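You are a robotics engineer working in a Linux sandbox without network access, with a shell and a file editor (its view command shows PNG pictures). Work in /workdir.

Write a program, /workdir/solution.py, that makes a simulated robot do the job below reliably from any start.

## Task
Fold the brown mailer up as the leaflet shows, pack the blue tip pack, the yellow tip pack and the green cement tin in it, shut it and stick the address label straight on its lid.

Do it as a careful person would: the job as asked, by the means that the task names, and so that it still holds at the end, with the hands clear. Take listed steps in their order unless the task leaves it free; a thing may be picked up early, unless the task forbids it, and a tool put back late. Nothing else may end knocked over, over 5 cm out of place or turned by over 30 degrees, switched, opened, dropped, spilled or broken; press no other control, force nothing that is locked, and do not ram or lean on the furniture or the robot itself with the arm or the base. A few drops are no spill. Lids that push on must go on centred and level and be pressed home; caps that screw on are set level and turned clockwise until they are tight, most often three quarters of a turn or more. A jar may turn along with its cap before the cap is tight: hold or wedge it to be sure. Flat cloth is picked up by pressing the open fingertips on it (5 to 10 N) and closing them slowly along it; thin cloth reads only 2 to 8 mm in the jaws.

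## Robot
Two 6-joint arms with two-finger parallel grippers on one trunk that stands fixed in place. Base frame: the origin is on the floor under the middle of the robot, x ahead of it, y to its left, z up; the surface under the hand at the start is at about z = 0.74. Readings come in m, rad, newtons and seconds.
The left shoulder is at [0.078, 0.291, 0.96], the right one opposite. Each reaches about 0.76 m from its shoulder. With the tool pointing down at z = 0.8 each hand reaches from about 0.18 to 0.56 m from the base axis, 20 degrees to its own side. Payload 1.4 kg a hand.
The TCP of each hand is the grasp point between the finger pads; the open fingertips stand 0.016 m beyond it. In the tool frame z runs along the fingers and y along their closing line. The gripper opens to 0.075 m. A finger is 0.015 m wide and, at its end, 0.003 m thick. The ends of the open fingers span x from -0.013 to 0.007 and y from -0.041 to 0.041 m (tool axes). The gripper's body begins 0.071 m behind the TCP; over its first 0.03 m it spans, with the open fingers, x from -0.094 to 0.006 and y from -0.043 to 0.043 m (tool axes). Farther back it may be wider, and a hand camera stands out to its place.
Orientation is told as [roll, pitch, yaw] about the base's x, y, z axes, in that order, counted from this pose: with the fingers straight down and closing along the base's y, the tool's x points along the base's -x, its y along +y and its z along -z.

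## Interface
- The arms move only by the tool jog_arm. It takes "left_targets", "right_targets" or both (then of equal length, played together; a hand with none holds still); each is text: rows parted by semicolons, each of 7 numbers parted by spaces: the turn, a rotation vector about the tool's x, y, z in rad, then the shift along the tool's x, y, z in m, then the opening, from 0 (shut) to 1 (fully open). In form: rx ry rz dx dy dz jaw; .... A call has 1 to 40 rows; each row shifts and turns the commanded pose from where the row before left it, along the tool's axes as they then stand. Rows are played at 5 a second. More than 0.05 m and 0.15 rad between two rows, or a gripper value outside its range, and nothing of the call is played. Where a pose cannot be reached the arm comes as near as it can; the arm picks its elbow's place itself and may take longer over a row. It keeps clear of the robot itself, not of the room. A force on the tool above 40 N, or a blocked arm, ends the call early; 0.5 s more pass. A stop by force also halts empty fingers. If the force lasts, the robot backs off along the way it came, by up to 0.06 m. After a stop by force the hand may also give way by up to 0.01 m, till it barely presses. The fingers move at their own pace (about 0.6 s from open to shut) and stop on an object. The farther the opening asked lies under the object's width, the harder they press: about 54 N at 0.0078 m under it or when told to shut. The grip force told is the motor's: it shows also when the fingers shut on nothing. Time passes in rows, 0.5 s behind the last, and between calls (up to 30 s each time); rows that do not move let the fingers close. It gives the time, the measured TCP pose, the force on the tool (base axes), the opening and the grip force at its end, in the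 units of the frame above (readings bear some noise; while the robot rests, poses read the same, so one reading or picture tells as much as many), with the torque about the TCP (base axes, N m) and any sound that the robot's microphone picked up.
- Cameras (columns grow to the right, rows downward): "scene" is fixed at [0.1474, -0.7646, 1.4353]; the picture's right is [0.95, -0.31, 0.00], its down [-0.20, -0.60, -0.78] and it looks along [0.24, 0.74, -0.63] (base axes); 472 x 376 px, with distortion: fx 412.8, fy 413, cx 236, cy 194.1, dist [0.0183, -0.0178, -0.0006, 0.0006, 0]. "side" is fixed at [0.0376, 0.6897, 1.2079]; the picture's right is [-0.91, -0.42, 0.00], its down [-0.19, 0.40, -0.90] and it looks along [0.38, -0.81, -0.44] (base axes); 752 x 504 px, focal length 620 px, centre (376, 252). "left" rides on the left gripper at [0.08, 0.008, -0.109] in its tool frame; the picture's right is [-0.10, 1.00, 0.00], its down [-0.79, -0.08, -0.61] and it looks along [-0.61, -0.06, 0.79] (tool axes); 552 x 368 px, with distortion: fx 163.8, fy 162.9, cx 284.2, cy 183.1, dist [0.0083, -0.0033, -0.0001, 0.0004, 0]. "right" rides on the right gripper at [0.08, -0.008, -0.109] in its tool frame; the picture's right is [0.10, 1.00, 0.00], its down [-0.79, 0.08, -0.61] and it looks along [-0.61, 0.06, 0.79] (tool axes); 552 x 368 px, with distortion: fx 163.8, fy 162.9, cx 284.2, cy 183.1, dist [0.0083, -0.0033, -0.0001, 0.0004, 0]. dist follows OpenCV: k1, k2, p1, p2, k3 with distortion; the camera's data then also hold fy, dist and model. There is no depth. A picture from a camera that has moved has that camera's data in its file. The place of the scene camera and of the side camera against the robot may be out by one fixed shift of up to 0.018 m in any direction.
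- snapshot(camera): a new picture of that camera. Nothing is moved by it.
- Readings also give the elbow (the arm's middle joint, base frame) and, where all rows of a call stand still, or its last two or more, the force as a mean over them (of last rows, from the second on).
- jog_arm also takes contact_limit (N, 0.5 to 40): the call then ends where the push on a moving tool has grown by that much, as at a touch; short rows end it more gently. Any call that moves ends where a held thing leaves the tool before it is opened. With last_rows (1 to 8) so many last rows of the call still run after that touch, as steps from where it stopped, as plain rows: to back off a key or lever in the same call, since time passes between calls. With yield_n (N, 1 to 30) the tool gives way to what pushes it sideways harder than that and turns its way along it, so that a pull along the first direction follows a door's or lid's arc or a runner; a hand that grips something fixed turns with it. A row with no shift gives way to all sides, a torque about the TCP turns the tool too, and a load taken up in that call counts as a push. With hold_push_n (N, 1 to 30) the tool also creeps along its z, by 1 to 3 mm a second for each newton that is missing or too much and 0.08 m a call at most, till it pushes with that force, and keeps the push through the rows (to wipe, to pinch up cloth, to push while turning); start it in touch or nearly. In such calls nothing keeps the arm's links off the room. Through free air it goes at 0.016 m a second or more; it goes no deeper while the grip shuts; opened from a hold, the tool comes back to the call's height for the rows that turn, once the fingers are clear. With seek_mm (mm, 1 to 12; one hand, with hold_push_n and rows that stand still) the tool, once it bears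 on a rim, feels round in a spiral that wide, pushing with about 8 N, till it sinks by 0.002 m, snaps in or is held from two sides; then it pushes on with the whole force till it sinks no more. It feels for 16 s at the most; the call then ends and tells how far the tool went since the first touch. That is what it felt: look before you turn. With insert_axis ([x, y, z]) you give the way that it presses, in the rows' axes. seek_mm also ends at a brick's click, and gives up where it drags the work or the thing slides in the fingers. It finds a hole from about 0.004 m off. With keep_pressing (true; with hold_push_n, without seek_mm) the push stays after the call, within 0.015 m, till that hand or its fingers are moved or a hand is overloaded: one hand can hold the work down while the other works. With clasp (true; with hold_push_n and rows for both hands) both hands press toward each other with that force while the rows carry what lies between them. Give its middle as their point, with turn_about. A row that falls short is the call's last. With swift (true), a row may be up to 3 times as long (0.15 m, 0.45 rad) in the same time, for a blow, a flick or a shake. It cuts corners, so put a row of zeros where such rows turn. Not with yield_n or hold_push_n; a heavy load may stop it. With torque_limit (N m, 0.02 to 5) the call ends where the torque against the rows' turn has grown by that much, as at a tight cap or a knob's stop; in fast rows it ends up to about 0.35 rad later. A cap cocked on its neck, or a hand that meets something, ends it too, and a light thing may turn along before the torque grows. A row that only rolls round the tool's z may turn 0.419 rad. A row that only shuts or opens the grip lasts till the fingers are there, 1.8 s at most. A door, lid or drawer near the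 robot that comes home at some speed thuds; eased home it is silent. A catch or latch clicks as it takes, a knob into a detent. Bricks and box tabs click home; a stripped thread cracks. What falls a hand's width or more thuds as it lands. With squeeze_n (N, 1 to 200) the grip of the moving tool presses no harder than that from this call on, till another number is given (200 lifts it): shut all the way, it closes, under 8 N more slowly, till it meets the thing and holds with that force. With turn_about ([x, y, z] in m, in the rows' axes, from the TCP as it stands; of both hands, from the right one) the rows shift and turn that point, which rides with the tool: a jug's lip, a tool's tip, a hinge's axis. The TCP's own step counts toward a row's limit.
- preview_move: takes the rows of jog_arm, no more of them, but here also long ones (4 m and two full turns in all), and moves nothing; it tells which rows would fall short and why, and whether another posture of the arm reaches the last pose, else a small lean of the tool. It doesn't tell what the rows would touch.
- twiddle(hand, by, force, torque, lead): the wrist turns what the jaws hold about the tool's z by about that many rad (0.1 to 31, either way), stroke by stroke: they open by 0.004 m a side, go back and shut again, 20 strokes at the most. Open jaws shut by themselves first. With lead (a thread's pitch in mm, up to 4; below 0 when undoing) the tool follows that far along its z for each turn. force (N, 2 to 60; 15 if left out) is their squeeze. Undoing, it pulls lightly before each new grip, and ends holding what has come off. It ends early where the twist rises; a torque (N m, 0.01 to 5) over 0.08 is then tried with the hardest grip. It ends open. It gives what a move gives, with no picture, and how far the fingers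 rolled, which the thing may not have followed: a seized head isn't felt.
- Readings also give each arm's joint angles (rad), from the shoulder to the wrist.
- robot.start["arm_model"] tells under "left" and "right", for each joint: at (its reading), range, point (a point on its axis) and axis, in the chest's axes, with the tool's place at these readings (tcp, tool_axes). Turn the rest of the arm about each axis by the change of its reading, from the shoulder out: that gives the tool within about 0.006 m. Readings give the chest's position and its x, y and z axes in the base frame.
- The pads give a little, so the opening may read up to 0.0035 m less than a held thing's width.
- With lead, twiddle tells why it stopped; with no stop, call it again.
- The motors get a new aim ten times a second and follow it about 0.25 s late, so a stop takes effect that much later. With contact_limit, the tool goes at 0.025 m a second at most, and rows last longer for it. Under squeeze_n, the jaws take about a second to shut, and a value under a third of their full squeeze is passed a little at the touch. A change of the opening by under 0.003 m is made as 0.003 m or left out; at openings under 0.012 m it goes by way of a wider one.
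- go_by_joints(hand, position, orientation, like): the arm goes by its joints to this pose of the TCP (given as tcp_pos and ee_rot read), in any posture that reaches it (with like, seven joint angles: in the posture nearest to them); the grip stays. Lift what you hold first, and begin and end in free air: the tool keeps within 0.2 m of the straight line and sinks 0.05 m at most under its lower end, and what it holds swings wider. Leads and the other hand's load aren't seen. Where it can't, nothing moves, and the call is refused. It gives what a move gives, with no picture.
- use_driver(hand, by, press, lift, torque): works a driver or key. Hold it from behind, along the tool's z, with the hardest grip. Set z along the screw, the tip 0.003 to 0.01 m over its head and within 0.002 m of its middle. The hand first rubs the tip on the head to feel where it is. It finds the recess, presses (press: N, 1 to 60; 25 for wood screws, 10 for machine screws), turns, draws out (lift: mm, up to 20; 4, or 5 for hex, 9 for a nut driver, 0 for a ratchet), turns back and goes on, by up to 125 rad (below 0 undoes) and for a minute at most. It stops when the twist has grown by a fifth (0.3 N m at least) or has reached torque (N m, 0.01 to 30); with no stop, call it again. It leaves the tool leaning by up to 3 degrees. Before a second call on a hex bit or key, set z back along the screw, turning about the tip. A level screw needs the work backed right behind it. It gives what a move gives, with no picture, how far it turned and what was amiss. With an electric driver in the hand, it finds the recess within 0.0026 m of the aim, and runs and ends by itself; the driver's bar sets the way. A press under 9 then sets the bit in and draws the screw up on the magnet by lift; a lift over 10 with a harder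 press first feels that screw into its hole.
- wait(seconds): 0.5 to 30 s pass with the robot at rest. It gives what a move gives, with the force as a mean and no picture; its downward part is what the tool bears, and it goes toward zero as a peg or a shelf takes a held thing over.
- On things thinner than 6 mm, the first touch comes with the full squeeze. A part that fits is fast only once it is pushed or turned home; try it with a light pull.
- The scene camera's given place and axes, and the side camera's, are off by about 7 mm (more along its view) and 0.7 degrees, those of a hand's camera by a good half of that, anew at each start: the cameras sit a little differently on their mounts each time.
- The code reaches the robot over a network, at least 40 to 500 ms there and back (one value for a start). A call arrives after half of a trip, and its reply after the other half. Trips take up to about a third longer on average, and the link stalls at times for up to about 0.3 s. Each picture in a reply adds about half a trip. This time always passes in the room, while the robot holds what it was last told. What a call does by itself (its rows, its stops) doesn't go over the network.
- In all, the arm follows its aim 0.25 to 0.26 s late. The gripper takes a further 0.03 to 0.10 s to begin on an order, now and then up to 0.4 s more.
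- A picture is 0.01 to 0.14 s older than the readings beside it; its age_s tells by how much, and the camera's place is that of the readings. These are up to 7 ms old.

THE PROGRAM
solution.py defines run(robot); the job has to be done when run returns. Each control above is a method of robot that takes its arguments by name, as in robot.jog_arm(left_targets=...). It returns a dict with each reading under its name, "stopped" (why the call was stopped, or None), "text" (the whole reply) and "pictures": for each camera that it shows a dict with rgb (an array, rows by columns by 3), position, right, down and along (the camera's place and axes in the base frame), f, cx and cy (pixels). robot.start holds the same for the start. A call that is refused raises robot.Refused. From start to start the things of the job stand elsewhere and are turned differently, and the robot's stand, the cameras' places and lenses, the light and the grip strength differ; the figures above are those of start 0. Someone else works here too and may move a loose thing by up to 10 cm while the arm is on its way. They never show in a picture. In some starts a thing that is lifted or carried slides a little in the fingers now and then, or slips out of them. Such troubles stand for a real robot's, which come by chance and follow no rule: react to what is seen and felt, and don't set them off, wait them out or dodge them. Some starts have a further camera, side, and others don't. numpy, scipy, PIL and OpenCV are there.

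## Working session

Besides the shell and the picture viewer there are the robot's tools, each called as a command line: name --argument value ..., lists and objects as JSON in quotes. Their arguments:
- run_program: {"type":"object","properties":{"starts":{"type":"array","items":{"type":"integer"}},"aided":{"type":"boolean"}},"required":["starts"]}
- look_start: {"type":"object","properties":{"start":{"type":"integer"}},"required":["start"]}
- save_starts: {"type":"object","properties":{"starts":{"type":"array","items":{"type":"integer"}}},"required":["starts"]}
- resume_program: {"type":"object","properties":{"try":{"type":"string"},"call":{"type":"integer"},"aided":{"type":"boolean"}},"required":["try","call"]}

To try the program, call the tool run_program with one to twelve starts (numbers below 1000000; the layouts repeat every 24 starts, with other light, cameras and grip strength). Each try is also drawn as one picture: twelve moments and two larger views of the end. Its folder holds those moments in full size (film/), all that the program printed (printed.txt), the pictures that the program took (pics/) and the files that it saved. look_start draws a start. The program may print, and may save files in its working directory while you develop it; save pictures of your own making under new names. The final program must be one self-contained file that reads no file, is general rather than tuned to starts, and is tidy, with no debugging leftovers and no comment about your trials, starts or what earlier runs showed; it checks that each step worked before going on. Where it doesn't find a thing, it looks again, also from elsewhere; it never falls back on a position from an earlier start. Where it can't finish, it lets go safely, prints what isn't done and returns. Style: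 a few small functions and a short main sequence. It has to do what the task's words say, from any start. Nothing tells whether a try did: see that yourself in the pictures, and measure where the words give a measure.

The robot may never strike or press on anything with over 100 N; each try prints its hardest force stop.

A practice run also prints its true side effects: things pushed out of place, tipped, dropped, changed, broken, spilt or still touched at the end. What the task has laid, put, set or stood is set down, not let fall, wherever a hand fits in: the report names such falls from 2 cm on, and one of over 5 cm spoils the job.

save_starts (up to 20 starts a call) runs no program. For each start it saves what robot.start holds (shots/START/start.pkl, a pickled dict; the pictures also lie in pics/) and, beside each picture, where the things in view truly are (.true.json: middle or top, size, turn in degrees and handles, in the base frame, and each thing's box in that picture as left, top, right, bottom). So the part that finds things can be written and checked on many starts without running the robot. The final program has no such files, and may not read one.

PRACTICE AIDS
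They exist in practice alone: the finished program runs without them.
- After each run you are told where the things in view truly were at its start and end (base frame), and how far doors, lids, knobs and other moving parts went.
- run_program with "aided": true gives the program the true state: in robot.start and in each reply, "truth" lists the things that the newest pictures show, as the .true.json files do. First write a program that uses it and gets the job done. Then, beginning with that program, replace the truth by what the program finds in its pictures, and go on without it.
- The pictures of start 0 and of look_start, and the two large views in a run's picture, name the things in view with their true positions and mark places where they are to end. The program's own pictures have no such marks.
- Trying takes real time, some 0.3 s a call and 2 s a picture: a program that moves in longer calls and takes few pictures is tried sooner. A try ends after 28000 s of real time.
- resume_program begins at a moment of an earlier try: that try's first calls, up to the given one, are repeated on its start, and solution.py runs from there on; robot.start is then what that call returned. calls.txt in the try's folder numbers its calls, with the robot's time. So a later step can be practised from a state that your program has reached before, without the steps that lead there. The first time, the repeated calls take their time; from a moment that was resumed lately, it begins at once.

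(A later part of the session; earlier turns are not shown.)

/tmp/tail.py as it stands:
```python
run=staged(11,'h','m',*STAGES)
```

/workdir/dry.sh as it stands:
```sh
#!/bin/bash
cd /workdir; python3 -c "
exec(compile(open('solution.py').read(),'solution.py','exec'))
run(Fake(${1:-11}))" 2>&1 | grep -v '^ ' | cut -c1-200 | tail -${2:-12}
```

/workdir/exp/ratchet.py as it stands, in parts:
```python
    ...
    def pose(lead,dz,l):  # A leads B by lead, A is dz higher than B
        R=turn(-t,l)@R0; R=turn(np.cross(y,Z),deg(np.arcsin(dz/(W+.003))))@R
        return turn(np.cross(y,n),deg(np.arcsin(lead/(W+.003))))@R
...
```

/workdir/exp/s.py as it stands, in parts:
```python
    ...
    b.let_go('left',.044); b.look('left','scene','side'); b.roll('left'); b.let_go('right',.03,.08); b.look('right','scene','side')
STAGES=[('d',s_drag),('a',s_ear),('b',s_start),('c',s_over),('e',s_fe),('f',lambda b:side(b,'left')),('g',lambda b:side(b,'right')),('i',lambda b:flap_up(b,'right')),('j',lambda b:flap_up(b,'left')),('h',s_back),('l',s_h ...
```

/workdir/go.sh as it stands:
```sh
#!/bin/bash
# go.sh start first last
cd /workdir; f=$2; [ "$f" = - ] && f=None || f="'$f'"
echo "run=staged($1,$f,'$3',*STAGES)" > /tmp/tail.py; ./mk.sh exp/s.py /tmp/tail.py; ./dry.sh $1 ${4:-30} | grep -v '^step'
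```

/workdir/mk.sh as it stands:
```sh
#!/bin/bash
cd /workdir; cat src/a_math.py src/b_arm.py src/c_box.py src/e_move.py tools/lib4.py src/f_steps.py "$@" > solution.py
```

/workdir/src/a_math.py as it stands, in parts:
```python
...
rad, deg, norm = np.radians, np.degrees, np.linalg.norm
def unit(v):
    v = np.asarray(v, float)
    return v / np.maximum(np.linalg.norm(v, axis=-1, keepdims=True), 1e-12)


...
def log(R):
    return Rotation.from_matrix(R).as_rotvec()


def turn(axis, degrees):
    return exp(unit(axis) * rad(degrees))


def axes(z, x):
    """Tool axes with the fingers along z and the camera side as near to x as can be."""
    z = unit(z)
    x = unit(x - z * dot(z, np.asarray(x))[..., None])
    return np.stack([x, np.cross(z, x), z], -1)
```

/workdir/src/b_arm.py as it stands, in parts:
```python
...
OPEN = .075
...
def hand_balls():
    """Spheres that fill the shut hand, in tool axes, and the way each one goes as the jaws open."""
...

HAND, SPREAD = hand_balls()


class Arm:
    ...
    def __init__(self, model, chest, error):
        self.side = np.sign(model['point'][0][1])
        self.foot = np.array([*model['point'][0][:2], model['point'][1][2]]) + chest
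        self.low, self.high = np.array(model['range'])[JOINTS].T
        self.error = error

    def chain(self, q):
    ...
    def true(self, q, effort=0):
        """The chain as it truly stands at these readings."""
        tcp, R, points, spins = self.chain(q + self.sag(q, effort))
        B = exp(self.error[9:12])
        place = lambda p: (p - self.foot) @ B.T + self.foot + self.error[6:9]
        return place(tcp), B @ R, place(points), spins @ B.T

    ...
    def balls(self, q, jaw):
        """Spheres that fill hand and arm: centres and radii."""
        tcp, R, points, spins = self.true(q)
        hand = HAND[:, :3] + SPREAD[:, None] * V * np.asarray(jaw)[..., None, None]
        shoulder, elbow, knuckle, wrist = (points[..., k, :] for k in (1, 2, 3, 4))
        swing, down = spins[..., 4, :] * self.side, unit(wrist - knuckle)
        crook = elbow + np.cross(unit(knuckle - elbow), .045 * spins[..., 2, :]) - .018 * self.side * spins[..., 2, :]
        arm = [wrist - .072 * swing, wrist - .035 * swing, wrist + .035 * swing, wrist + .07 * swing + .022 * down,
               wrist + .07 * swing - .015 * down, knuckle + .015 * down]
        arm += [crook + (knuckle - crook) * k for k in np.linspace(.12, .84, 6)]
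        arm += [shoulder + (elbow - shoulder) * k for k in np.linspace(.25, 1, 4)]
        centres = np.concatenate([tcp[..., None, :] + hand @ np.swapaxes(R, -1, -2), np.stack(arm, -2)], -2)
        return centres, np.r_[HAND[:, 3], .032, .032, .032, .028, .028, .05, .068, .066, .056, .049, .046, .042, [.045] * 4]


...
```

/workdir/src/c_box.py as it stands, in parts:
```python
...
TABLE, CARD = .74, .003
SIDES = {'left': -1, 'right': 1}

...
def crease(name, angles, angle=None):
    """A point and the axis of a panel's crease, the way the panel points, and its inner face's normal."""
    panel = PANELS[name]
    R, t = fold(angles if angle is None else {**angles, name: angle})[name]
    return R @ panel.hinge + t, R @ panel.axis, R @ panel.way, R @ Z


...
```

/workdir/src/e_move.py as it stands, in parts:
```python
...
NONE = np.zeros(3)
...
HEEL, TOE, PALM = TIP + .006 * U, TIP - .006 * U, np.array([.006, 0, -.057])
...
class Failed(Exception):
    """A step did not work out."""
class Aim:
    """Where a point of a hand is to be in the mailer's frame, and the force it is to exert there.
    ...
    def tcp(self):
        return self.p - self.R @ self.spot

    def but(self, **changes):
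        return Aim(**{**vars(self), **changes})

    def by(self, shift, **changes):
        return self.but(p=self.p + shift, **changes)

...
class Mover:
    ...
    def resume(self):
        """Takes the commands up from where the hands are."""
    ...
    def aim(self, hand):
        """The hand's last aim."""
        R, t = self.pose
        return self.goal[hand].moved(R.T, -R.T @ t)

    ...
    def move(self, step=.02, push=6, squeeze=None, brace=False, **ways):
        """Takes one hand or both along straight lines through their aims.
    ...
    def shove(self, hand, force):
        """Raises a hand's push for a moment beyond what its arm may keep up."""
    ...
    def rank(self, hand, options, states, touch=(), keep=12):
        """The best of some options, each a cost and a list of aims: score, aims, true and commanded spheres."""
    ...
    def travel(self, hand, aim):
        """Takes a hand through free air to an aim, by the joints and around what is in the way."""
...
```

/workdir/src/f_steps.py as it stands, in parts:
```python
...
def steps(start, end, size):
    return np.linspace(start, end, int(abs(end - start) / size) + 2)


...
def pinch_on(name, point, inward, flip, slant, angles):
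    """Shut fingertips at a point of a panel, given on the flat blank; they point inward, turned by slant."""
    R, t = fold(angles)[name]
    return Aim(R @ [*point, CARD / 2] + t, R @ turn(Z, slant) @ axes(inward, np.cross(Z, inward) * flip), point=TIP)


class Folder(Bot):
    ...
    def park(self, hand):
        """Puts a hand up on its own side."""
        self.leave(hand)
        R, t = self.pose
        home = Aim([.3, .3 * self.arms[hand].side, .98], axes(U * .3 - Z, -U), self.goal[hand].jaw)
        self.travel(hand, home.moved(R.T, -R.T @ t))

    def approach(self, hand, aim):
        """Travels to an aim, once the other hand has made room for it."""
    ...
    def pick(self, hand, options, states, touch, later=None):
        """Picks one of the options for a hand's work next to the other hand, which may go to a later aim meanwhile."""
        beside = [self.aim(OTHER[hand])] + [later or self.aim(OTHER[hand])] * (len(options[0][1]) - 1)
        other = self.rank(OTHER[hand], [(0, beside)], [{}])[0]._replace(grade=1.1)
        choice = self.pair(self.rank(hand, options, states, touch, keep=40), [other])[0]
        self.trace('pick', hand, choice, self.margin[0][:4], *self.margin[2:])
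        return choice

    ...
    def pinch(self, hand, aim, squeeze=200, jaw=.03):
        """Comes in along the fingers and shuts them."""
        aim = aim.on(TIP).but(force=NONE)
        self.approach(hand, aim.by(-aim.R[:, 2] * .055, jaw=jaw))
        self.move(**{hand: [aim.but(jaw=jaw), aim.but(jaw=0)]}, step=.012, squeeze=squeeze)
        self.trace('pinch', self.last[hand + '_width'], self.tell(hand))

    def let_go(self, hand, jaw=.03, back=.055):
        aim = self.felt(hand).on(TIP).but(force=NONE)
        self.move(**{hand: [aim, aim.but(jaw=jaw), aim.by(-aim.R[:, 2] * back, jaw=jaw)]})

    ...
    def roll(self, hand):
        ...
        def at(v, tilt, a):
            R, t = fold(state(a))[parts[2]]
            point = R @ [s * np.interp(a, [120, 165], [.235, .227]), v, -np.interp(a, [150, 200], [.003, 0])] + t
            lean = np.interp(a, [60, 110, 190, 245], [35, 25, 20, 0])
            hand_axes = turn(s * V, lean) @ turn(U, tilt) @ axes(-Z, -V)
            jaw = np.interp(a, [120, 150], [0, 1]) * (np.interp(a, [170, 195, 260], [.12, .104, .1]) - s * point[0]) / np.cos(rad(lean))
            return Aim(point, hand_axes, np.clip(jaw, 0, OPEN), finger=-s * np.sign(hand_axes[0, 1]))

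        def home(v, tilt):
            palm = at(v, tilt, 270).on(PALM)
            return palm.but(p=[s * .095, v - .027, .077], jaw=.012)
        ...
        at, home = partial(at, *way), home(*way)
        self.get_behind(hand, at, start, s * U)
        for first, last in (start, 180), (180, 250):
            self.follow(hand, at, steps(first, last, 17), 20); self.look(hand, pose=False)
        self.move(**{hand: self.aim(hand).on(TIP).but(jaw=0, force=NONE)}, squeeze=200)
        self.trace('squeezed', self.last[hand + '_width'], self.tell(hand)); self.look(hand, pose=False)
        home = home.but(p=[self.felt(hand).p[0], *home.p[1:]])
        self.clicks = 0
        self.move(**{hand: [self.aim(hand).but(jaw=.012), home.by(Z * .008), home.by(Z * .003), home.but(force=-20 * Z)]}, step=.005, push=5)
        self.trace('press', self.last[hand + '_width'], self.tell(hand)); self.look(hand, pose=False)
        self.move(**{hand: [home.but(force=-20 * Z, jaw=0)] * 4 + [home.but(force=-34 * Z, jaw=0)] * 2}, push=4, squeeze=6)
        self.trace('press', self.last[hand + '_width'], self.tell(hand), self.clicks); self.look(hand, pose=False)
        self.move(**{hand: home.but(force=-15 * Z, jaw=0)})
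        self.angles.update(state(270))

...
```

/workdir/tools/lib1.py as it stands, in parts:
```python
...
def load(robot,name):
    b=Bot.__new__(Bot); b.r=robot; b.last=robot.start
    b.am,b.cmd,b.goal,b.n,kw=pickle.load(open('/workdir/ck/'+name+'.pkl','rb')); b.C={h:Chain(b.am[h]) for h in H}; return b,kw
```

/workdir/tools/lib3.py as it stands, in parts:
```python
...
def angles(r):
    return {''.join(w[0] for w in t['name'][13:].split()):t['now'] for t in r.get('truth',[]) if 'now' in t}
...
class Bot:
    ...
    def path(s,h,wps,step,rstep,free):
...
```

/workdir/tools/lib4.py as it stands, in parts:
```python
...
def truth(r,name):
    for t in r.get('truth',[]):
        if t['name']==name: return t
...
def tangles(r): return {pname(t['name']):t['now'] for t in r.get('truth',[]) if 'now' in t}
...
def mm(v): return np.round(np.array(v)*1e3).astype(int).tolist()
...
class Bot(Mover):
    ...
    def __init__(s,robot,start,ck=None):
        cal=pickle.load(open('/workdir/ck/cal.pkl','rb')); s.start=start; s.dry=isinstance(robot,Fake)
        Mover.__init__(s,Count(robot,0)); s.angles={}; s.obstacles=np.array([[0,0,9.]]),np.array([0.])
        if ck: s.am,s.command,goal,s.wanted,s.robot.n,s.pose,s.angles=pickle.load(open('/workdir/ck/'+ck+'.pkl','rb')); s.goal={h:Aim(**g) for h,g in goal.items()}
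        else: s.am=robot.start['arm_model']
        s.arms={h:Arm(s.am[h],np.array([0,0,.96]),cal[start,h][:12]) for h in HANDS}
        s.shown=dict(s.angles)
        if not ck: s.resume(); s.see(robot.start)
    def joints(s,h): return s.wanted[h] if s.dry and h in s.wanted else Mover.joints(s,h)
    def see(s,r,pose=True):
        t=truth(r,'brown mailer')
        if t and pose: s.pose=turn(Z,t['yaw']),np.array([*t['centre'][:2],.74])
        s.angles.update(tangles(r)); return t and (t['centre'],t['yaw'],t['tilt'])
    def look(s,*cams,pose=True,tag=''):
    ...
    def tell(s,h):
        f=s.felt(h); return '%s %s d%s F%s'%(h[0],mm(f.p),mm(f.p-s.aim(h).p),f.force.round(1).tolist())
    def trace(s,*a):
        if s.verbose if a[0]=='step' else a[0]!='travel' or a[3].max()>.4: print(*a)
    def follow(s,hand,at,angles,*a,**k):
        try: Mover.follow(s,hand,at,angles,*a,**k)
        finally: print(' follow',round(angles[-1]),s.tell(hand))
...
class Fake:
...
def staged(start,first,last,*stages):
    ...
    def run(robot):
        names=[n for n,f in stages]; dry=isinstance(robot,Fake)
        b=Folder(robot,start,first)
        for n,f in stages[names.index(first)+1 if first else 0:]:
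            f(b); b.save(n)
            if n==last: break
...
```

View /workdir/v/m.png

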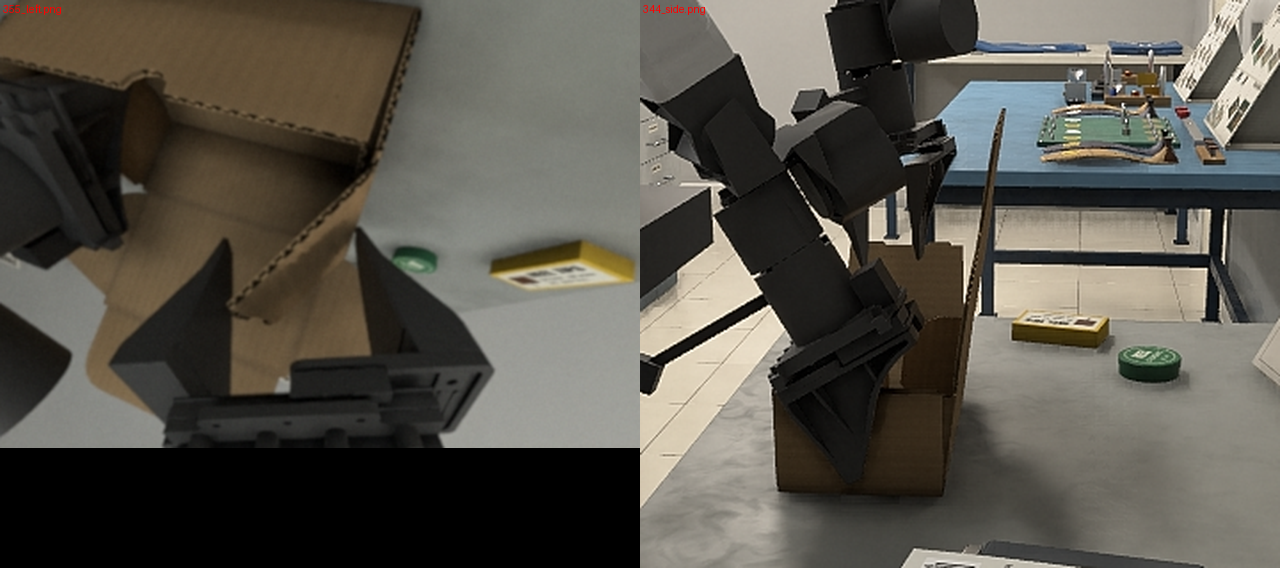

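```bash
cd /workdir
python3 - <<'E'
s=open('src/f_steps.py').read()
s=s.replace("np.interp(a, [120, 165], [.235, .227])","np.interp(a, [75, 110], [.234, .226])")
s=s.replace("jaw = np.interp(a, [120, 150], [0, 1]) * (np.interp(a, [170, 195, 260], [.12, .104, .1]) - s * point[0]) / np.cos(rad(lean))",
 "jaw = (np.interp(a, [170, 195, 260], [.12, .104, .1]) - s * point[0]) / np.cos(rad(lean))\n            jaw = np.interp(a, [65, 115], [0, OPEN]) if a < 180 else jaw")
a=s.index("        self.move(**{hand: [home.but(force=-20 * Z, jaw=0)] * 4"); b=s.index("        self.move(**{hand: home.but(force=-15 * Z, jaw=0)})")
s=s[:a]+'''        light, firm = home.but(force=-20 * Z), home.but(force=-36 * Z)
        for peak in 0, 40, 46:
            self.move(**{hand: [light.but(jaw=0)] * 4 + [firm.but(jaw=0)] * 2}, push=4, squeeze=6)
            self.trace('press', self.last[hand + '_width'], self.tell(hand), self.clicks); self.look(hand, pose=False)
            self.move(**{hand: [firm.but(jaw=.015)] * 3})
            if peak:
                self.shove(hand, peak)
            self.trace('open', self.last[hand + '_width'], self.tell(hand), self.clicks); self.look(hand, pose=False)
            if self.clicks:
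                break
'''+s[b:]
open('src/f_steps.py','w').write(s)
E
./go.sh 11 l m 1
```

```text
CK m 315
```

resume_program --try "runs/076_start11" --call 261 --aided true

```text
start 11: the program ran to its end; ended at 575 s after 70 calls; force stops 0; side effects: parcel left side is still touched; parcel left inner is still touched; parcel left roll is still touched; picture: runs/077_start11/film.png
truly, at the start (base frame, m): brown mailer middle [0.421, -0.001, 0.741], turned -98.0 degrees; blue tip pack middle [0.369, 0.274, 0.749], turned -116.0 degrees; brown mailer inside top [0.425, -0.001, 0.743], turned -98.0 degrees; yellow tip pack middle [0.551, 0.285, 0.749], turned 166.0 degrees; green cement tin middle [0.632, 0.184, 0.748], turned 66.0 degrees; address label middle [0.54, -0.367, 0.815], turned -99.0 degrees; brown mailer right front ear middle [0.313, -0.107, 0.741], turned to -0.0 degrees (shut 90.0, open 0.0); brown mailer right outer wall middle [0.402, -0.135, 0.741], turned to -0.0 degrees (shut 90.0, open 0.0); brown mailer right wall top middle [0.396, -0.174, 0.741], turned to 0.0 degrees (shut 90.0, open 0.0); brown mailer right inner wall middle [0.391, -0.213, 0.741], turned to 0.0 degrees (shut 90.0, open 0.0); brown mailer front wall middle [0.329, 0.012, 0.741], turned to -0.0 degrees (shut 90.0, open 0.0); brown mailer right back ear middle [0.495, -0.133, 0.741], turned to 0.0 degrees (shut 90.0, open 0.0); brown mailer back wall middle [0.513, -0.014, 0.741], turned to -0.0 degrees (shut 90.0, open 0.0); brown mailer left front ear middle [0.347, 0.131, 0.741], turned to -0.0 degrees (shut 90.0, open 0.0); brown mailer right lid wing middle [0.587, -0.139, 0.741], turned to 0.0 degrees (shut 90.0, open 0.0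); brown mailer left outer wall middle [0.439, 0.133, 0.741], turned to -0.0 degrees (shut 90.0, open 0.0)
truly, at the end (base frame, m): brown mailer middle [0.422, -0.002, 0.742], turned -90.0 degrees; blue tip pack middle [0.362, 0.277, 0.749], turned -122.0 degrees; yellow tip pack middle [0.551, 0.285, 0.749], turned 166.0 degrees; green cement tin middle [0.632, 0.184, 0.748], turned 66.0 degrees; address label middle [0.54, -0.367, 0.815], turned -99.0 degrees; brown mailer left outer wall middle [0.422, 0.096, 0.778], turned to 90.3 degrees (shut 90.0, open 0.0); brown mailer left inner wall middle [0.422, 0.089, 0.778], turned to 88.9 degrees (shut 90.0, open 0.0); brown mailer left front ear middle [0.39, 0.093, 0.777], turned to 89.8 degrees (shut 90.0, open 0.0); brown mailer left wall top middle [0.422, 0.092, 0.814], turned to 91.4 degrees (shut 90.0, open 0.0); brown mailer right wall top middle [0.421, -0.098, 0.815], turned to 89.9 degrees (shut 90.0, open 0.0); brown mailer right front ear middle [0.39, -0.097, 0.777], turned to 89.5 degrees (shut 90.0, open 0.0); brown mailer right inner wall middle [0.421, -0.094, 0.779], turned to 89.5 degrees (shut 90.0, open 0.0); brown mailer right outer wall middle [0.421, -0.101, 0.778], turned to 89.6 degrees (shut 90.0, open 0.0); brown mailer front wall middle [0.365, -0.002, 0.778], turned to 89.1 degrees (shut 90.0, open 0.0); brown mailer right lid wing middle [0.48, -0.117, 0.869], turned to 0.0 degrees (shut 90.0, open 0.0); brown mailer back wall middle [0.479, -0.003, 0.778], turned to 89.1 degrees (shut 90.0, open 0.0)
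truly, parts that move: brown mailer right front ear turns from 90 (shut) to 0 (open) degrees: -0 at the start, -0 to 90 on the way, 89.5 at the end; brown mailer right outer wall turns from 90 (shut) to 0 (open) degrees: -0 at the start, -0 to 90.5 on the way, 89.6 at the end; brown mailer right wall top turns from 90 (shut) to 0 (open) degrees: 0 at the start, 0 to 91 on the way, 89.9 at the end; brown mailer right inner wall turns from 90 (shut) to 0 (open) degrees: 0 at the start, 0 to 136.5 on the way, 89.5 at the end; brown mailer front wall turns from 90 (shut) to 0 (open) degrees: -0 at the start, -0 to 89.1 on the way, 89.1 at the end; brown mailer right back ear turns from 90 (shut) to 0 (open) degrees: 0 at the start, 0 to 90 on the way, 89.5 at the end; brown mailer back wall turns from 90 (shut) to 0 (open) degrees: -0 at the start, -0 to 89.1 on the way, 89.1 at the end; brown mailer left front ear turns from 90 (shut) to 0 (open) degrees: -0 at the start, -0 to 90.1 on the way, 89.8 at the end
pick right 5 [0.61  0.041 0.075 0.003] 0.026 0.041
 follow 180 r [52, -7, 78] d[5, 0, -5] F[-0.5, 0.1, -3.2]
 rfe=89.1 ri=81.6 ro=85.5 rt=21 ([0.415, 0.0, 0.741], -90.0, 0)
 follow 250 r [75, -6, 36] d[1, 1, 2] F[1.2, 0.0, -1.8]
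 ri=136.5 ro=90.3 
squeezed 0.0086 r [95, -6, 35] d[7, 1, 2] F[-0.9, 0.4, -1.1]
 ri=124.9 rt=54.2 ([0.415, 0.0, 0.742], -90.0, 0)
press 0.0127 r [94, -37, 73] d[-1, -3, -4] F[1.2, 0.2, -18.0]
 lbe=90.4 lo=35.4 ri=109.2 rt=68 ([0.419, 0.001, 0.741], -88.0, 0)
press 0.0104 r [97, -41, 67] d[2, -7, -10] F[1.1, 0.0, -31.4] 0
  
open 0.015 r [95, -41, 67] d[1, -7, -10] F[1.5, 0.0, -31.1] 0
 rt=69.7 
press 0.0086 r [98, -42, 66] d[3, -8, -11] F[1.4, -0.2, -30.7] 0
 ri=104.5 rt=75.7 
NOTE 289 heard: click, click
open 0.0144 r [96, -42, 66] d[1, -8, -11] F[1.6, -0.3, -30.0] 2
 ri=89.8 rt=90.6 
CK k 292
 lbe=92.1 
pick left 5 [0.546 0.041 0.071 0.003] 0.048 0.062
 follow 180 l [-41, 0, 92] d[6, 7, 9] F[-0.8, -0.9, 0.9]
 lfe=90 li=65.8 lo=90.3 lt=17.3 ([0.42, 0.0, 0.741], -89.0, 0)
 follow 250 l [-72, -3, 39] d[3, 4, 5] F[0.3, 0.8, -3.3]
 lbe=90.1 li=136.8 lt=19.5 ([0.42, -0.001, 0.741], -89.0, 0)
squeezed 0.0093 l [-92, -2, 38] d[-4, 5, 5] F[1.4, 0.8, -2.8]
 li=125.9 lt=52.8 ([0.42, -0.001, 0.742], -89.0, 0)
press 0.0108 l [-89, -37, 74] d[3, -3, -3] F[0.1, 0.6, -19.6]
 li=114.1 lt=64.8 ([0.422, -0.003, 0.741], -90.0, 0)
press 0.0089 l [-91, -41, 69] d[1, -7, -8] F[-0.3, 0.1, -32.9] 0
 li=110.8 lt=69.2 ([0.422, -0.003, 0.742], -90.0, 0)
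open 0.0146 l [-89, -41, 69] d[2, -7, -8] F[-0.6, 0.1, -32.6] 0
 li=109 
NOTE 322 heard: click, click
press 0.0093 l [-91, -41, 67] d[1, -7, -10] F[-0.5, -0.3, -31.9] 2
 li=99.4 lt=80.9 
open 0.015 l [-89, -41, 67] d[2, -7, -10] F[-1.1, -0.4, -31.0] 2
 li=89.3 lt=91.1 
  ([0.422, -0.002, 0.742], -90.0, 0)
CK m 331
```

```bash
cd /workdir
cat tools/layouts.py | head -30; python3 - <<'E'
import sys; sys.path.insert(0,'/workdir/tools')
import json,glob,numpy as np
for s in range(24):
    T={}
    for f in glob.glob(f'/workdir/shots/{s}/pics/*.true.json'):
        for t in json.load(open(f))['things']: T[t['name']]=t
    o=[]
    for n in 'blue tip pack','yellow tip pack','green cement tin':
        if n not in T: o.append('   ---   '); continue
        c=T[n]['centre']; d=np.array(c[:2])-[.06,.3]; rel=(T[n]['yaw']-np.degrees(np.arctan2(d[1],d[0]))+90)%180-90
        o.append('%.2f,%.2f r%.2f %+3.0f'%(c[0],c[1],np.hypot(*d),rel))
    m=T['brown mailer']; l=T.get('address label')
    print(s,' | '.join(o),'| M %.2f,%.2f %d'%(*m['centre'][:2],m['yaw']),'| L %.2f,%.2f %d'%(*l['centre'][:2],l['yaw']) if l else '')
print(T['blue tip pack'])
E
```

```text
import json,glob,numpy as np,cv2,sys,pickle
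sys.path.insert(0,'/workdir/tools')
from fit1 import outline
L={}
for s in range(24):
    d={}
    for f in glob.glob(f'/workdir/shots/{s}/pics/*.true.json'):
        for t in json.load(open(f))['things']: d[t['name']]=t
    L[s]=d
if __name__=='__main__':
  S=230; tiles=[]
  for s in range(24):
    W,Hh=260,200; px=lambda p:np.round(np.c_[W/2-np.array(p)[:,1]*S,Hh-(np.array(p)[:,0]-.08)*S]*8).astype(np.int32)
    # rectified scene picture as background
    j=json.load(open(f'/workdir/shots/{s}/pics/000_scene.json')); im=cv2.imread(f'/workdir/shots/{s}/pics/000_scene.png')
    st=pickle.load(open(f'/workdir/shots/{s}/start.pkl','rb')); c=st['pictures']['scene']; im=np.ascontiguousarray(c['rgb'][...,::-1])
    yy,xx=np.mgrid[:Hh,:W]; P=np.stack([(Hh-yy)/S+.08,(W/2-xx)/S,0*xx+.74],-1)-c['position']; z=P@np.array(c['along'])
    im=cv2.remap(im,(c['f']*(P@np.array(c['right']))/z+c['cx']).astype('f4'),(c['f']*(P@np.array(c['down']))/z+c['cy']).astype('f4'),cv2.INTER_LINEAR)
    for n,t in L[s].items():
        a=np.radians(t.get('yaw',0)); R=np.array([[np.cos(a),-np.sin(a)],[np.sin(a),np.cos(a)]])
        if n=='brown mailer': P=outline()
        elif 'mailer' in n: continue
        else: P=np.array([[1,1],[1,-1],[-1,-1],[-1,1]])*t['size'][:2]/2
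        cv2.polylines(im,[px(P@R.T+t['centre'][:2])],True,(0,255,255) if n=='brown mailer' else (0,0,255),1,cv2.LINE_AA,3)
    cv2.polylines(im,[px([[.16,.5],[.16,-.5]])],False,(255,0,0),1,cv2.LINE_AA,3); cv2.putText(im,str(s),(3,15),0,.5,(0,255,0),1); tiles.append(im)
  cv2.imwrite('/workdir/v/layouts.png',np.vstack([np.hstack(tiles[i:i+6]) for i in range(0,24,6)]))
0 0.25,0.19 r0.22 -38 | 0.38,0.22 r0.33 -67 | 0.65,0.21 r0.59 +53 | M 0.39,-0.08 -34 | L 0.30,-0.39 -101
1 0.47,0.06 r0.47 +25 | 0.24,0.21 r0.21 -28 | 0.58,0.11 r0.55 +51 | M 0.32,-0.12 -102 | L 0.36,-0.48 -68
2 0.38,0.24 r0.33 +12 | 0.49,0.20 r0.44 -90 | 0.65,0.05 r0.64 -41 | M 0.36,-0.09 -98 | L 0.51,-0.36 -84
3 0.63,0.13 r0.60 +32 | 0.52,0.13 r0.49 +88 | 0.33,0.17 r0.29 -46 | M 0.41,-0.13 -81 | L 0.45,-0.47 -85
4 0.42,0.32 r0.36 -11 | 0.64,0.25 r0.59 -11 | 0.54,0.26 r0.48  +9 | M 0.40,0.01 -79 | L 0.34,-0.37 -90
5 0.29,0.19 r0.25 +67 | 0.42,0.23 r0.37 +85 | 0.51,0.22 r0.46 -65 | M 0.42,-0.04 -154 | L 0.27,-0.39 -78
6 0.34,0.24 r0.29 +62 | 0.64,0.23 r0.59 -70 | 0.71,0.12 r0.68 +45 | M 0.43,-0.05 -86 | L 0.55,-0.33 -113
7 0.74,0.28 r0.68 -27 | 0.55,0.29 r0.49 -35 | 0.62,0.18 r0.57 -89 | M 0.45,-0.05 -83 | L 0.62,-0.38 -65
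8 0.39,0.22 r0.34 +42 | 0.56,0.20 r0.51 +29 | 0.68,0.14 r0.65 +32 | M 0.43,-0.10 -111 | L 0.48,-0.37 -121
9 0.39,0.17 r0.36 +89 | 0.67,0.17 r0.63 +23 | 0.55,0.12 r0.52 -18 | M 0.45,-0.14 -83 | L 0.58,-0.43 -115
10 0.40,0.28 r0.34 -10 | 0.51,0.32 r0.45 +64 | 0.62,0.27 r0.56 -77 | M 0.34,-0.01 -79 | L 0.55,-0.28 -105
11 0.37,0.27 r0.31 +69 | 0.55,0.28 r0.49 -12 | 0.63,0.18 r0.58 +77 | M 0.42,-0.00 -98 | L 0.54,-0.37 -99
12 0.41,0.23 r0.35 -62 | 0.59,0.24 r0.53 -69 | 0.50,0.23 r0.44 +54 | M 0.43,-0.08 -81 | L 0.57,-0.38 -115
13 0.48,0.27 r0.42 +10 | 0.68,0.19 r0.63 -70 | 0.60,0.24 r0.54 +27 | M 0.39,-0.05 -57 | L 0.55,-0.37 -109
14 0.46,0.35 r0.40 -73 | 0.65,0.33 r0.59 -24 | 0.76,0.34 r0.70  +7 | M 0.39,0.03 -65 | L 0.60,-0.20 -81
15 0.41,0.30 r0.35  +4 | 0.47,0.23 r0.42  +8 | 0.58,0.28 r0.52 +70 | M 0.41,-0.04 -73 | L 0.28,-0.30 -68
16 0.49,0.39 r0.44 -17 | 0.53,0.25 r0.48 +53 | 0.65,0.29 r0.59 -44 | M 0.34,0.04 -104 | L 0.39,-0.27 -78
17 0.39,0.32 r0.33 -48 | 0.75,0.35 r0.69  -4 | 0.69,0.24 r0.63 +76 | M 0.45,0.07 -114 | L 0.54,-0.33 -97
18 0.57,0.34 r0.51 -63 | 0.60,0.21 r0.55 +19 | 0.69,0.35 r0.64 -40 | M 0.43,0.02 -90 | L 0.47,-0.32 -78
19 0.51,0.20 r0.46 -70 | 0.64,0.16 r0.60 +22 | 0.63,0.24 r0.57 -58 | M 0.34,-0.01 -103 | L 0.52,-0.43 -83
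20 0.29,0.29 r0.23 +16 | 0.45,0.29 r0.39 -30 | 0.57,0.23 r0.52 -42 | M 0.36,-0.05 -72 | L 0.54,-0.31 -99
21 0.41,0.28 r0.36 -63 | 0.57,0.22 r0.52 +13 | 0.55,0.31 r0.49 -21 | M 0.29,0.05 -82 | L 0.27,-0.39 -87
22 0.28,0.23 r0.23 -31 | 0.46,0.23 r0.41 +33 | 0.54,0.13 r0.50 +89 | M 0.34,-0.04 -108 | L 0.49,-0.34 -86
23 0.42,0.29 r0.36 -71 | 0.52,0.29 r0.46  -7 | 0.56,0.19 r0.51  -5 | M 0.44,-0.05 -81 | L 0.57,-0.35 -58
{'name': 'blue tip pack', 'centre': [0.416, 0.289, 0.749], 'size': [0.085, 0.05, 0.018], 'yaw': 107.0, 'tilt': 0, 'foot_top_z': [0.74, 0.758], 'box': [148, 162, 197, 195]}
```

```bash
cd /workdir && python3 - <<'E'
s=open('src/f_steps.py').read()
s=s.replace("home.by(Z * .003), home.but(force=-20 * Z)]}, step=.005, push=5)","home.by(Z * .003), home.but(force=-10 * Z)]}, step=.005, push=5)")
s=s.replace("light, firm = home.but(force=-20 * Z), home.but(force=-36 * Z)","light, firm = home.but(force=-10 * Z), home.but(force=-36 * Z)")
s=s.replace("for peak in 0, 40, 46:","for peak in 0, 40, 44, 48:").replace("[light.but(jaw=0)] * 4 + [firm.but(jaw=0)] * 2}, push=4, squeeze=6)","[light] + [light.but(jaw=0)] * 5 + [firm.but(jaw=0)] * 2}, push=5, squeeze=7)")
open('src/f_steps.py','w').write(s)
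s=open('src/b_arm.py').read()
s=s.replace("        self.error = error\n","        self.error, self.load = error, np.zeros((0, 4))\n")
s=s.replace("""        centres = np.concatenate([tcp[..., None, :] + hand @ np.swapaxes(R, -1, -2), np.stack(arm, -2)], -2)
        return centres, np.r_[HAND[:, 3], .032, .032, .032, .028, .028, .05, .068, .066, .056, .049, .046, .042, [.045] * 4]""",
"""        hand, load = (tcp[..., None, :] + p @ np.swapaxes(R, -1, -2) for p in (hand, self.load[:, :3]))
        return np.concatenate([hand, np.stack(arm, -2), load], -2), np.r_[HAND[:, 3], LINKS, self.load[:, 3]]""")
s=s.replace("HAND, SPREAD = hand_balls()\n","HAND, SPREAD = hand_balls()\nLINKS = [.032, .032, .032, .028, .028, .05, .068, .066, .056, .049, .046, .042, .045, .045, .045, .045]\n")
open('src/b_arm.py','w').write(s)
s=open('tools/lib4.py').read()
s=s.replace("s.angles.update(tangles(r)); return t","""for n in list(ITEMS)+['address label']:
            i=truth(r,n)
            if i: s.things[n]=np.array(i['centre']),i['yaw']
        s.angles.update(tangles(r)); return t""")
s=s.replace("s.angles={}; s.obstacles","s.things={}; s.angles={}; s.obstacles")
s=s.replace("        if not ck: s.resume(); s.see(robot.start)","        if not ck: s.resume(); s.see(robot.start)\n        else:\n            a=dict(s.angles); s.see(Fake(start).start,False); s.angles=a")
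open('tools/lib4.py','w').write(s)
s=open('src/c_box.py').read()
s=s.replace("SIDES = {","ITEMS = {'blue tip pack': (.085, .05, .018), 'yellow tip pack': (.085, .05, .018), 'green cement tin': (.056, .056, .017)}\nSIDES = {")
open('src/c_box.py','w').write(s)
E
cat > src/g_pack.py <<'E'


# ---------------------------------------------------------------- packing

def leaning(tilt, yaw=0):
    """Tool axes with the jaws level and the fingers pointing down and ahead."""
    return turn(Z, yaw) @ turn(U, tilt) @ axes(-Z, -V)


def filling(name):
    """Spheres that fill an item, about its middle."""
    size = np.array(ITEMS[name])
    return np.array([(*np.array([i, j, 0]) * (size / 2 - .009), .011) for i, j in product(np.linspace(-1, 1, 4), (-1, 0, 1))])


class Packer(Folder):
    def place_of(self, name):
        """A thing's middle and turn in the mailer's frame."""
        (R, t), (centre, yaw) = self.pose, self.things[name]
        return (centre - t) @ R, yaw - deg(log(R)[2])

    def grips(self, name):
        """Ways to take an item off the table that fit the hand into the mailer too: the grip, its tilt and its offset."""
        (centre, yaw), (length, width, _) = self.place_of(name), ITEMS[name]
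        for heading, tilt in product((yaw - 90, yaw + 90) if length > width else range(0, 360, 20), (22, 26, 30, 34, 38)):
            offset = np.interp(tilt, [20, 40], [-.022, .012]) * (length > width)
            yield Aim(centre * [1, 1, 0] + turn(Z, heading) @ V * offset + .007 * Z, leaning(tilt, heading), OPEN), tilt

    def best_grip(self, name):
        grips = list(self.grips(name))
        best = self.rank('left', [(abs(tilt - 30) / 100, [aim, aim.by(Z * .06)]) for aim, tilt in grips], [{}])[0]
        self.trace('grip', name, best.index, best.margins)
        if best.grade < .3:
            raise Failed(f'no room to grip the {name}')
        return grips[best.index]

    def fetch(self, name):
        """Slides an item to a handy place beside the mailer, with two fingertips on its top."""
        (centre, yaw), (length, width, height), (R, t) = self.place_of(name), ITEMS[name], self.pose
        out = unit((centre - (self.arms['left'].foot - t) @ R) * [1, 1, 0])
        heading, spin = deg(np.arctan2(-out[0], out[1])), (-yaw % 180 - 90) * (length > width)
        start, end = [*centre[:2] - .008 * out[:2], height], [-.205, -.028, height]
        pull = 2 * unit(np.subtract(end, start)) - 5 * Z
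        ways = [(tilt / 300 + abs(swing) / 200 + (1 - share) * abs(spin) / 200,
                 [Aim(start, leaning(tilt, heading + swing), .022, pull, HEEL),
                  Aim(end, leaning(min(tilt, 25), heading + swing + share * spin), .022, pull, HEEL)])
                for tilt, swing, share in product((5, 20, 35, 45, 50, 55), (-30, -15, 0, 15, 30), (1, .5, 0))]
        best = self.rank('left', ways, [{}])[0]
        self.trace('fetch', name, best.index, best.margins)
        start, end = ways[best.index][1]
        self.approach('left', start.by(Z * .04))
        self.move(left=[start.by(Z * h, force=NONE) for h in (.008, .004, .001)] + [start.but(force=-5 * Z), start, end], step=.015, push=3)
        self.move(left=[end.but(force=NONE), end.by(Z * .06, force=NONE)])

    def pack(self, name, u, floor):
        """Takes an item off the table and sets it down in the mailer."""
        try:
            grip, tilt = self.best_grip(name)
        except Failed:
            self.fetch(name); self.look('left', 'scene')
            if self.dry: self.things[name] = self.pose[0] @ [-.205, -.02, .009] + self.pose[1], 0
            grip, tilt = self.best_grip(name)
        width, arm = ITEMS[name][1], self.arms['left']
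        self.approach('left', grip.by(Z * .05))
        self.move(left=[grip.by(Z * .01), grip] + [grip.but(jaw=width - .012)] * 4, step=.012, squeeze=12)
        self.trace('gripped', self.last['left_width'], self.last['left_finger_force'], self.tell('left'))
        centre, yaw = self.place_of(name)
        arm.load = filling(name)
        arm.load[:, :3] = (arm.load[:, :3] @ turn(Z, yaw).T + centre - grip.tcp) @ grip.R
        down = Aim([u, np.interp(tilt, [20, 40], [-.019, .015]), floor + .007], leaning(tilt), width - .012)
        above = down.but(p=[*down.p[:2], .105])
        self.move(left=self.aim('left').by(Z * .04))
        self.travel('left', above.but(p=[-.2, down.p[1] - .03, .105]))
        self.move(left=[above.by(-V * .012), above.but(p=[*down.p[:2], .088])], step=.03); self.look('left', pose=False)
        self.move(left=[down.by(Z * .006), down.but(force=-2 * Z)], step=.008)
        self.trace('down', self.last['left_width'], self.tell('left'))
        arm.load = arm.load[:0]
        free = down.but(jaw=width + .007)
        self.move(left=[down, free, free, above.but(jaw=free.jaw)], step=.015)
E
cat > src/h_shut.py <<'E'


# ---------------------------------------------------------------- shutting

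class Shutter(Packer):
    def clamp(self, hand):
        """Holds the mailer down by a side wall."""
        grip = Aim([SIDES[hand] * .095, -.012, .045], leaning(34))
        self.approach(hand, grip.by(Z * .05, jaw=.028))
        self.move(**{hand: [grip.but(jaw=.028), grip, grip, grip.but(force=-13 * Z)]}, step=.012, squeeze=200)
        self.trace('clamp', self.last[hand + '_width'], self.tell(hand))

    def bend_tuck(self, hand):
        """Pinches the tuck flap from the side and turns it forward."""
        s = SIDES[hand]

        def at(slant, a):
            return pinch_on('tuck', (s * .057, .272), -s * U, -s, s * slant, {**self.angles, 'tuck': a})
        marks, slants = np.linspace(0, 130, 5), range(10, 61, 10)
        at = partial(at, slants[self.pick(hand, [(slant / 300, [at(slant, a) for a in marks]) for slant in slants],
                                          [{'tuck': a} for a in marks], ['tuck'])])
        self.pinch(hand, at(0))
        self.move(**{hand: [at(a) for a in steps(0, 130, 8)]}); self.trace('turned', self.tell(hand)); self.look(hand, 'side', pose=False)
        self.move(**{hand: [at(a) for a in steps(130, 70, 10)]})
        self.let_go(hand)
        self.angles['tuck'] = 66

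    def bend_wing(self, hand):
        """Sweeps a wing forward and over onto the lid, so that it stays square to it."""
        name = hand + ' wing'
        start, (out, up) = self.angles.get(name, 0), crease(name, self.angles, 0)[2:]

        def at(pad, a):
            return pad(a, np.interp(a, [0, 60, 120, 165], [60, 25, 8, 5]), .015)
        pads, marks = self.pads(name, [(0, SIDES[hand] * -.008)]), np.linspace(start, 176, 6)
        at = partial(at, pads[self.pick(hand, [(cost, [at(pad, a) for a in marks]) for cost, pad in pads],
                                        [{name: a} for a in marks], [name, 'lid'])][1])
        self.trace('wing', at.args[0].args[2:])
        behind = at(start).by(-up * .008)
        self.approach(hand, behind.by(out * .045))
        self.move(**{hand: [behind, at(start)]}, step=.012)
        self.follow(hand, at, steps(start, 90, 14), 12); self.look(hand, pose=False)
        self.follow(hand, at, steps(90, 176, 14), 12); self.look(hand, pose=False)
        self.move(**{hand: [at(176).but(force=-4 * up)] * 2}, brace=True); self.trace('pressed', self.tell(hand)); self.look(hand, 'side', pose=False)
        self.move(**{hand: [at(a) for a in steps(176, 85, 10)] + [at(85).by(out * .008 + up * .04)]}, brace=True)
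        self.angles[name] = 88
E
sed -i 's#src/f_steps.py "\$@"#src/f_steps.py src/g_pack.py src/h_shut.py "$@"#' mk.sh; sed -i 's/b=Folder(robot,start,first)/b=Shutter(robot,start,first)/' tools/lib4.py
python3 - <<'E'
s=open('/workdir/exp/s.py').read()
s=s.replace("STAGES=[","""def s_pack(b):
    b.let_go('left',.03,.08); b.park('right'); b.look('left','scene')
    for n,u,fl in zip(ITEMS,(.034,-.034,0),(.003,.003,.021)):
        b.pack(n,u,fl); b.look('left'); print(mm(b.place_of(n)[0]),round(b.place_of(n)[1]))
def s_tuck(b): b.clamp('left'); b.look('right'); b.bend_tuck('right'); b.look('right','side')
def s_wings(b):
    b.bend_wing('right'); b.look('right'); b.clamp('right'); b.let_go('left'); b.look('left'); b.bend_wing('left'); b.let_go('right'); b.look('left','right','side')
STAGES=[""").replace("('m',s_roll2)]","('m',s_roll2),('n',s_pack),('o',s_tuck),('p',s_wings)]")
open('/workdir/exp/s.py','w').write(s)
E
./go.sh 11 m p 50
```

```text
grip blue tip pack 7 [0.684 0.03  0.115 0.027 7.71 ]
gripped 0.075 0.1 l [-272, -55, 7] d[0, 0, 0] F[0.0, 0.0, 0.0]
down 0.075 l [34, -2, 10] d[0, 0, 0] F[0.0, 0.0, -2.0]
[-276, -53, 9] -26
grip yellow tip pack 7 [1.258 0.03  0.22  0.08  7.746]
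gripped 0.075 0.1 l [-288, 124, 7] d[0, 0, 0] F[0.0, 0.0, 0.0]
down 0.075 l [-34, -2, 10] d[0, 0, 0] F[0.0, 0.0, -2.0]
[-287, 129, 9] 256
grip green cement tin 2 [0.671 0.03  0.302 0.015 7.804]
gripped 0.075 0.1 l [-186, 210, 7] d[0, 0, 0] F[0.0, 0.0, 0.0]
down 0.075 l [0, -2, 28] d[0, 0, 0] F[0.0, 0.0, -2.0]
[-186, 210, 8] 156
CK n 354
clamp 0.075 l [-95, -12, 45] d[0, 0, 0] F[0.0, 0.0, -13.0]
FAILED the right hand cannot reach
```

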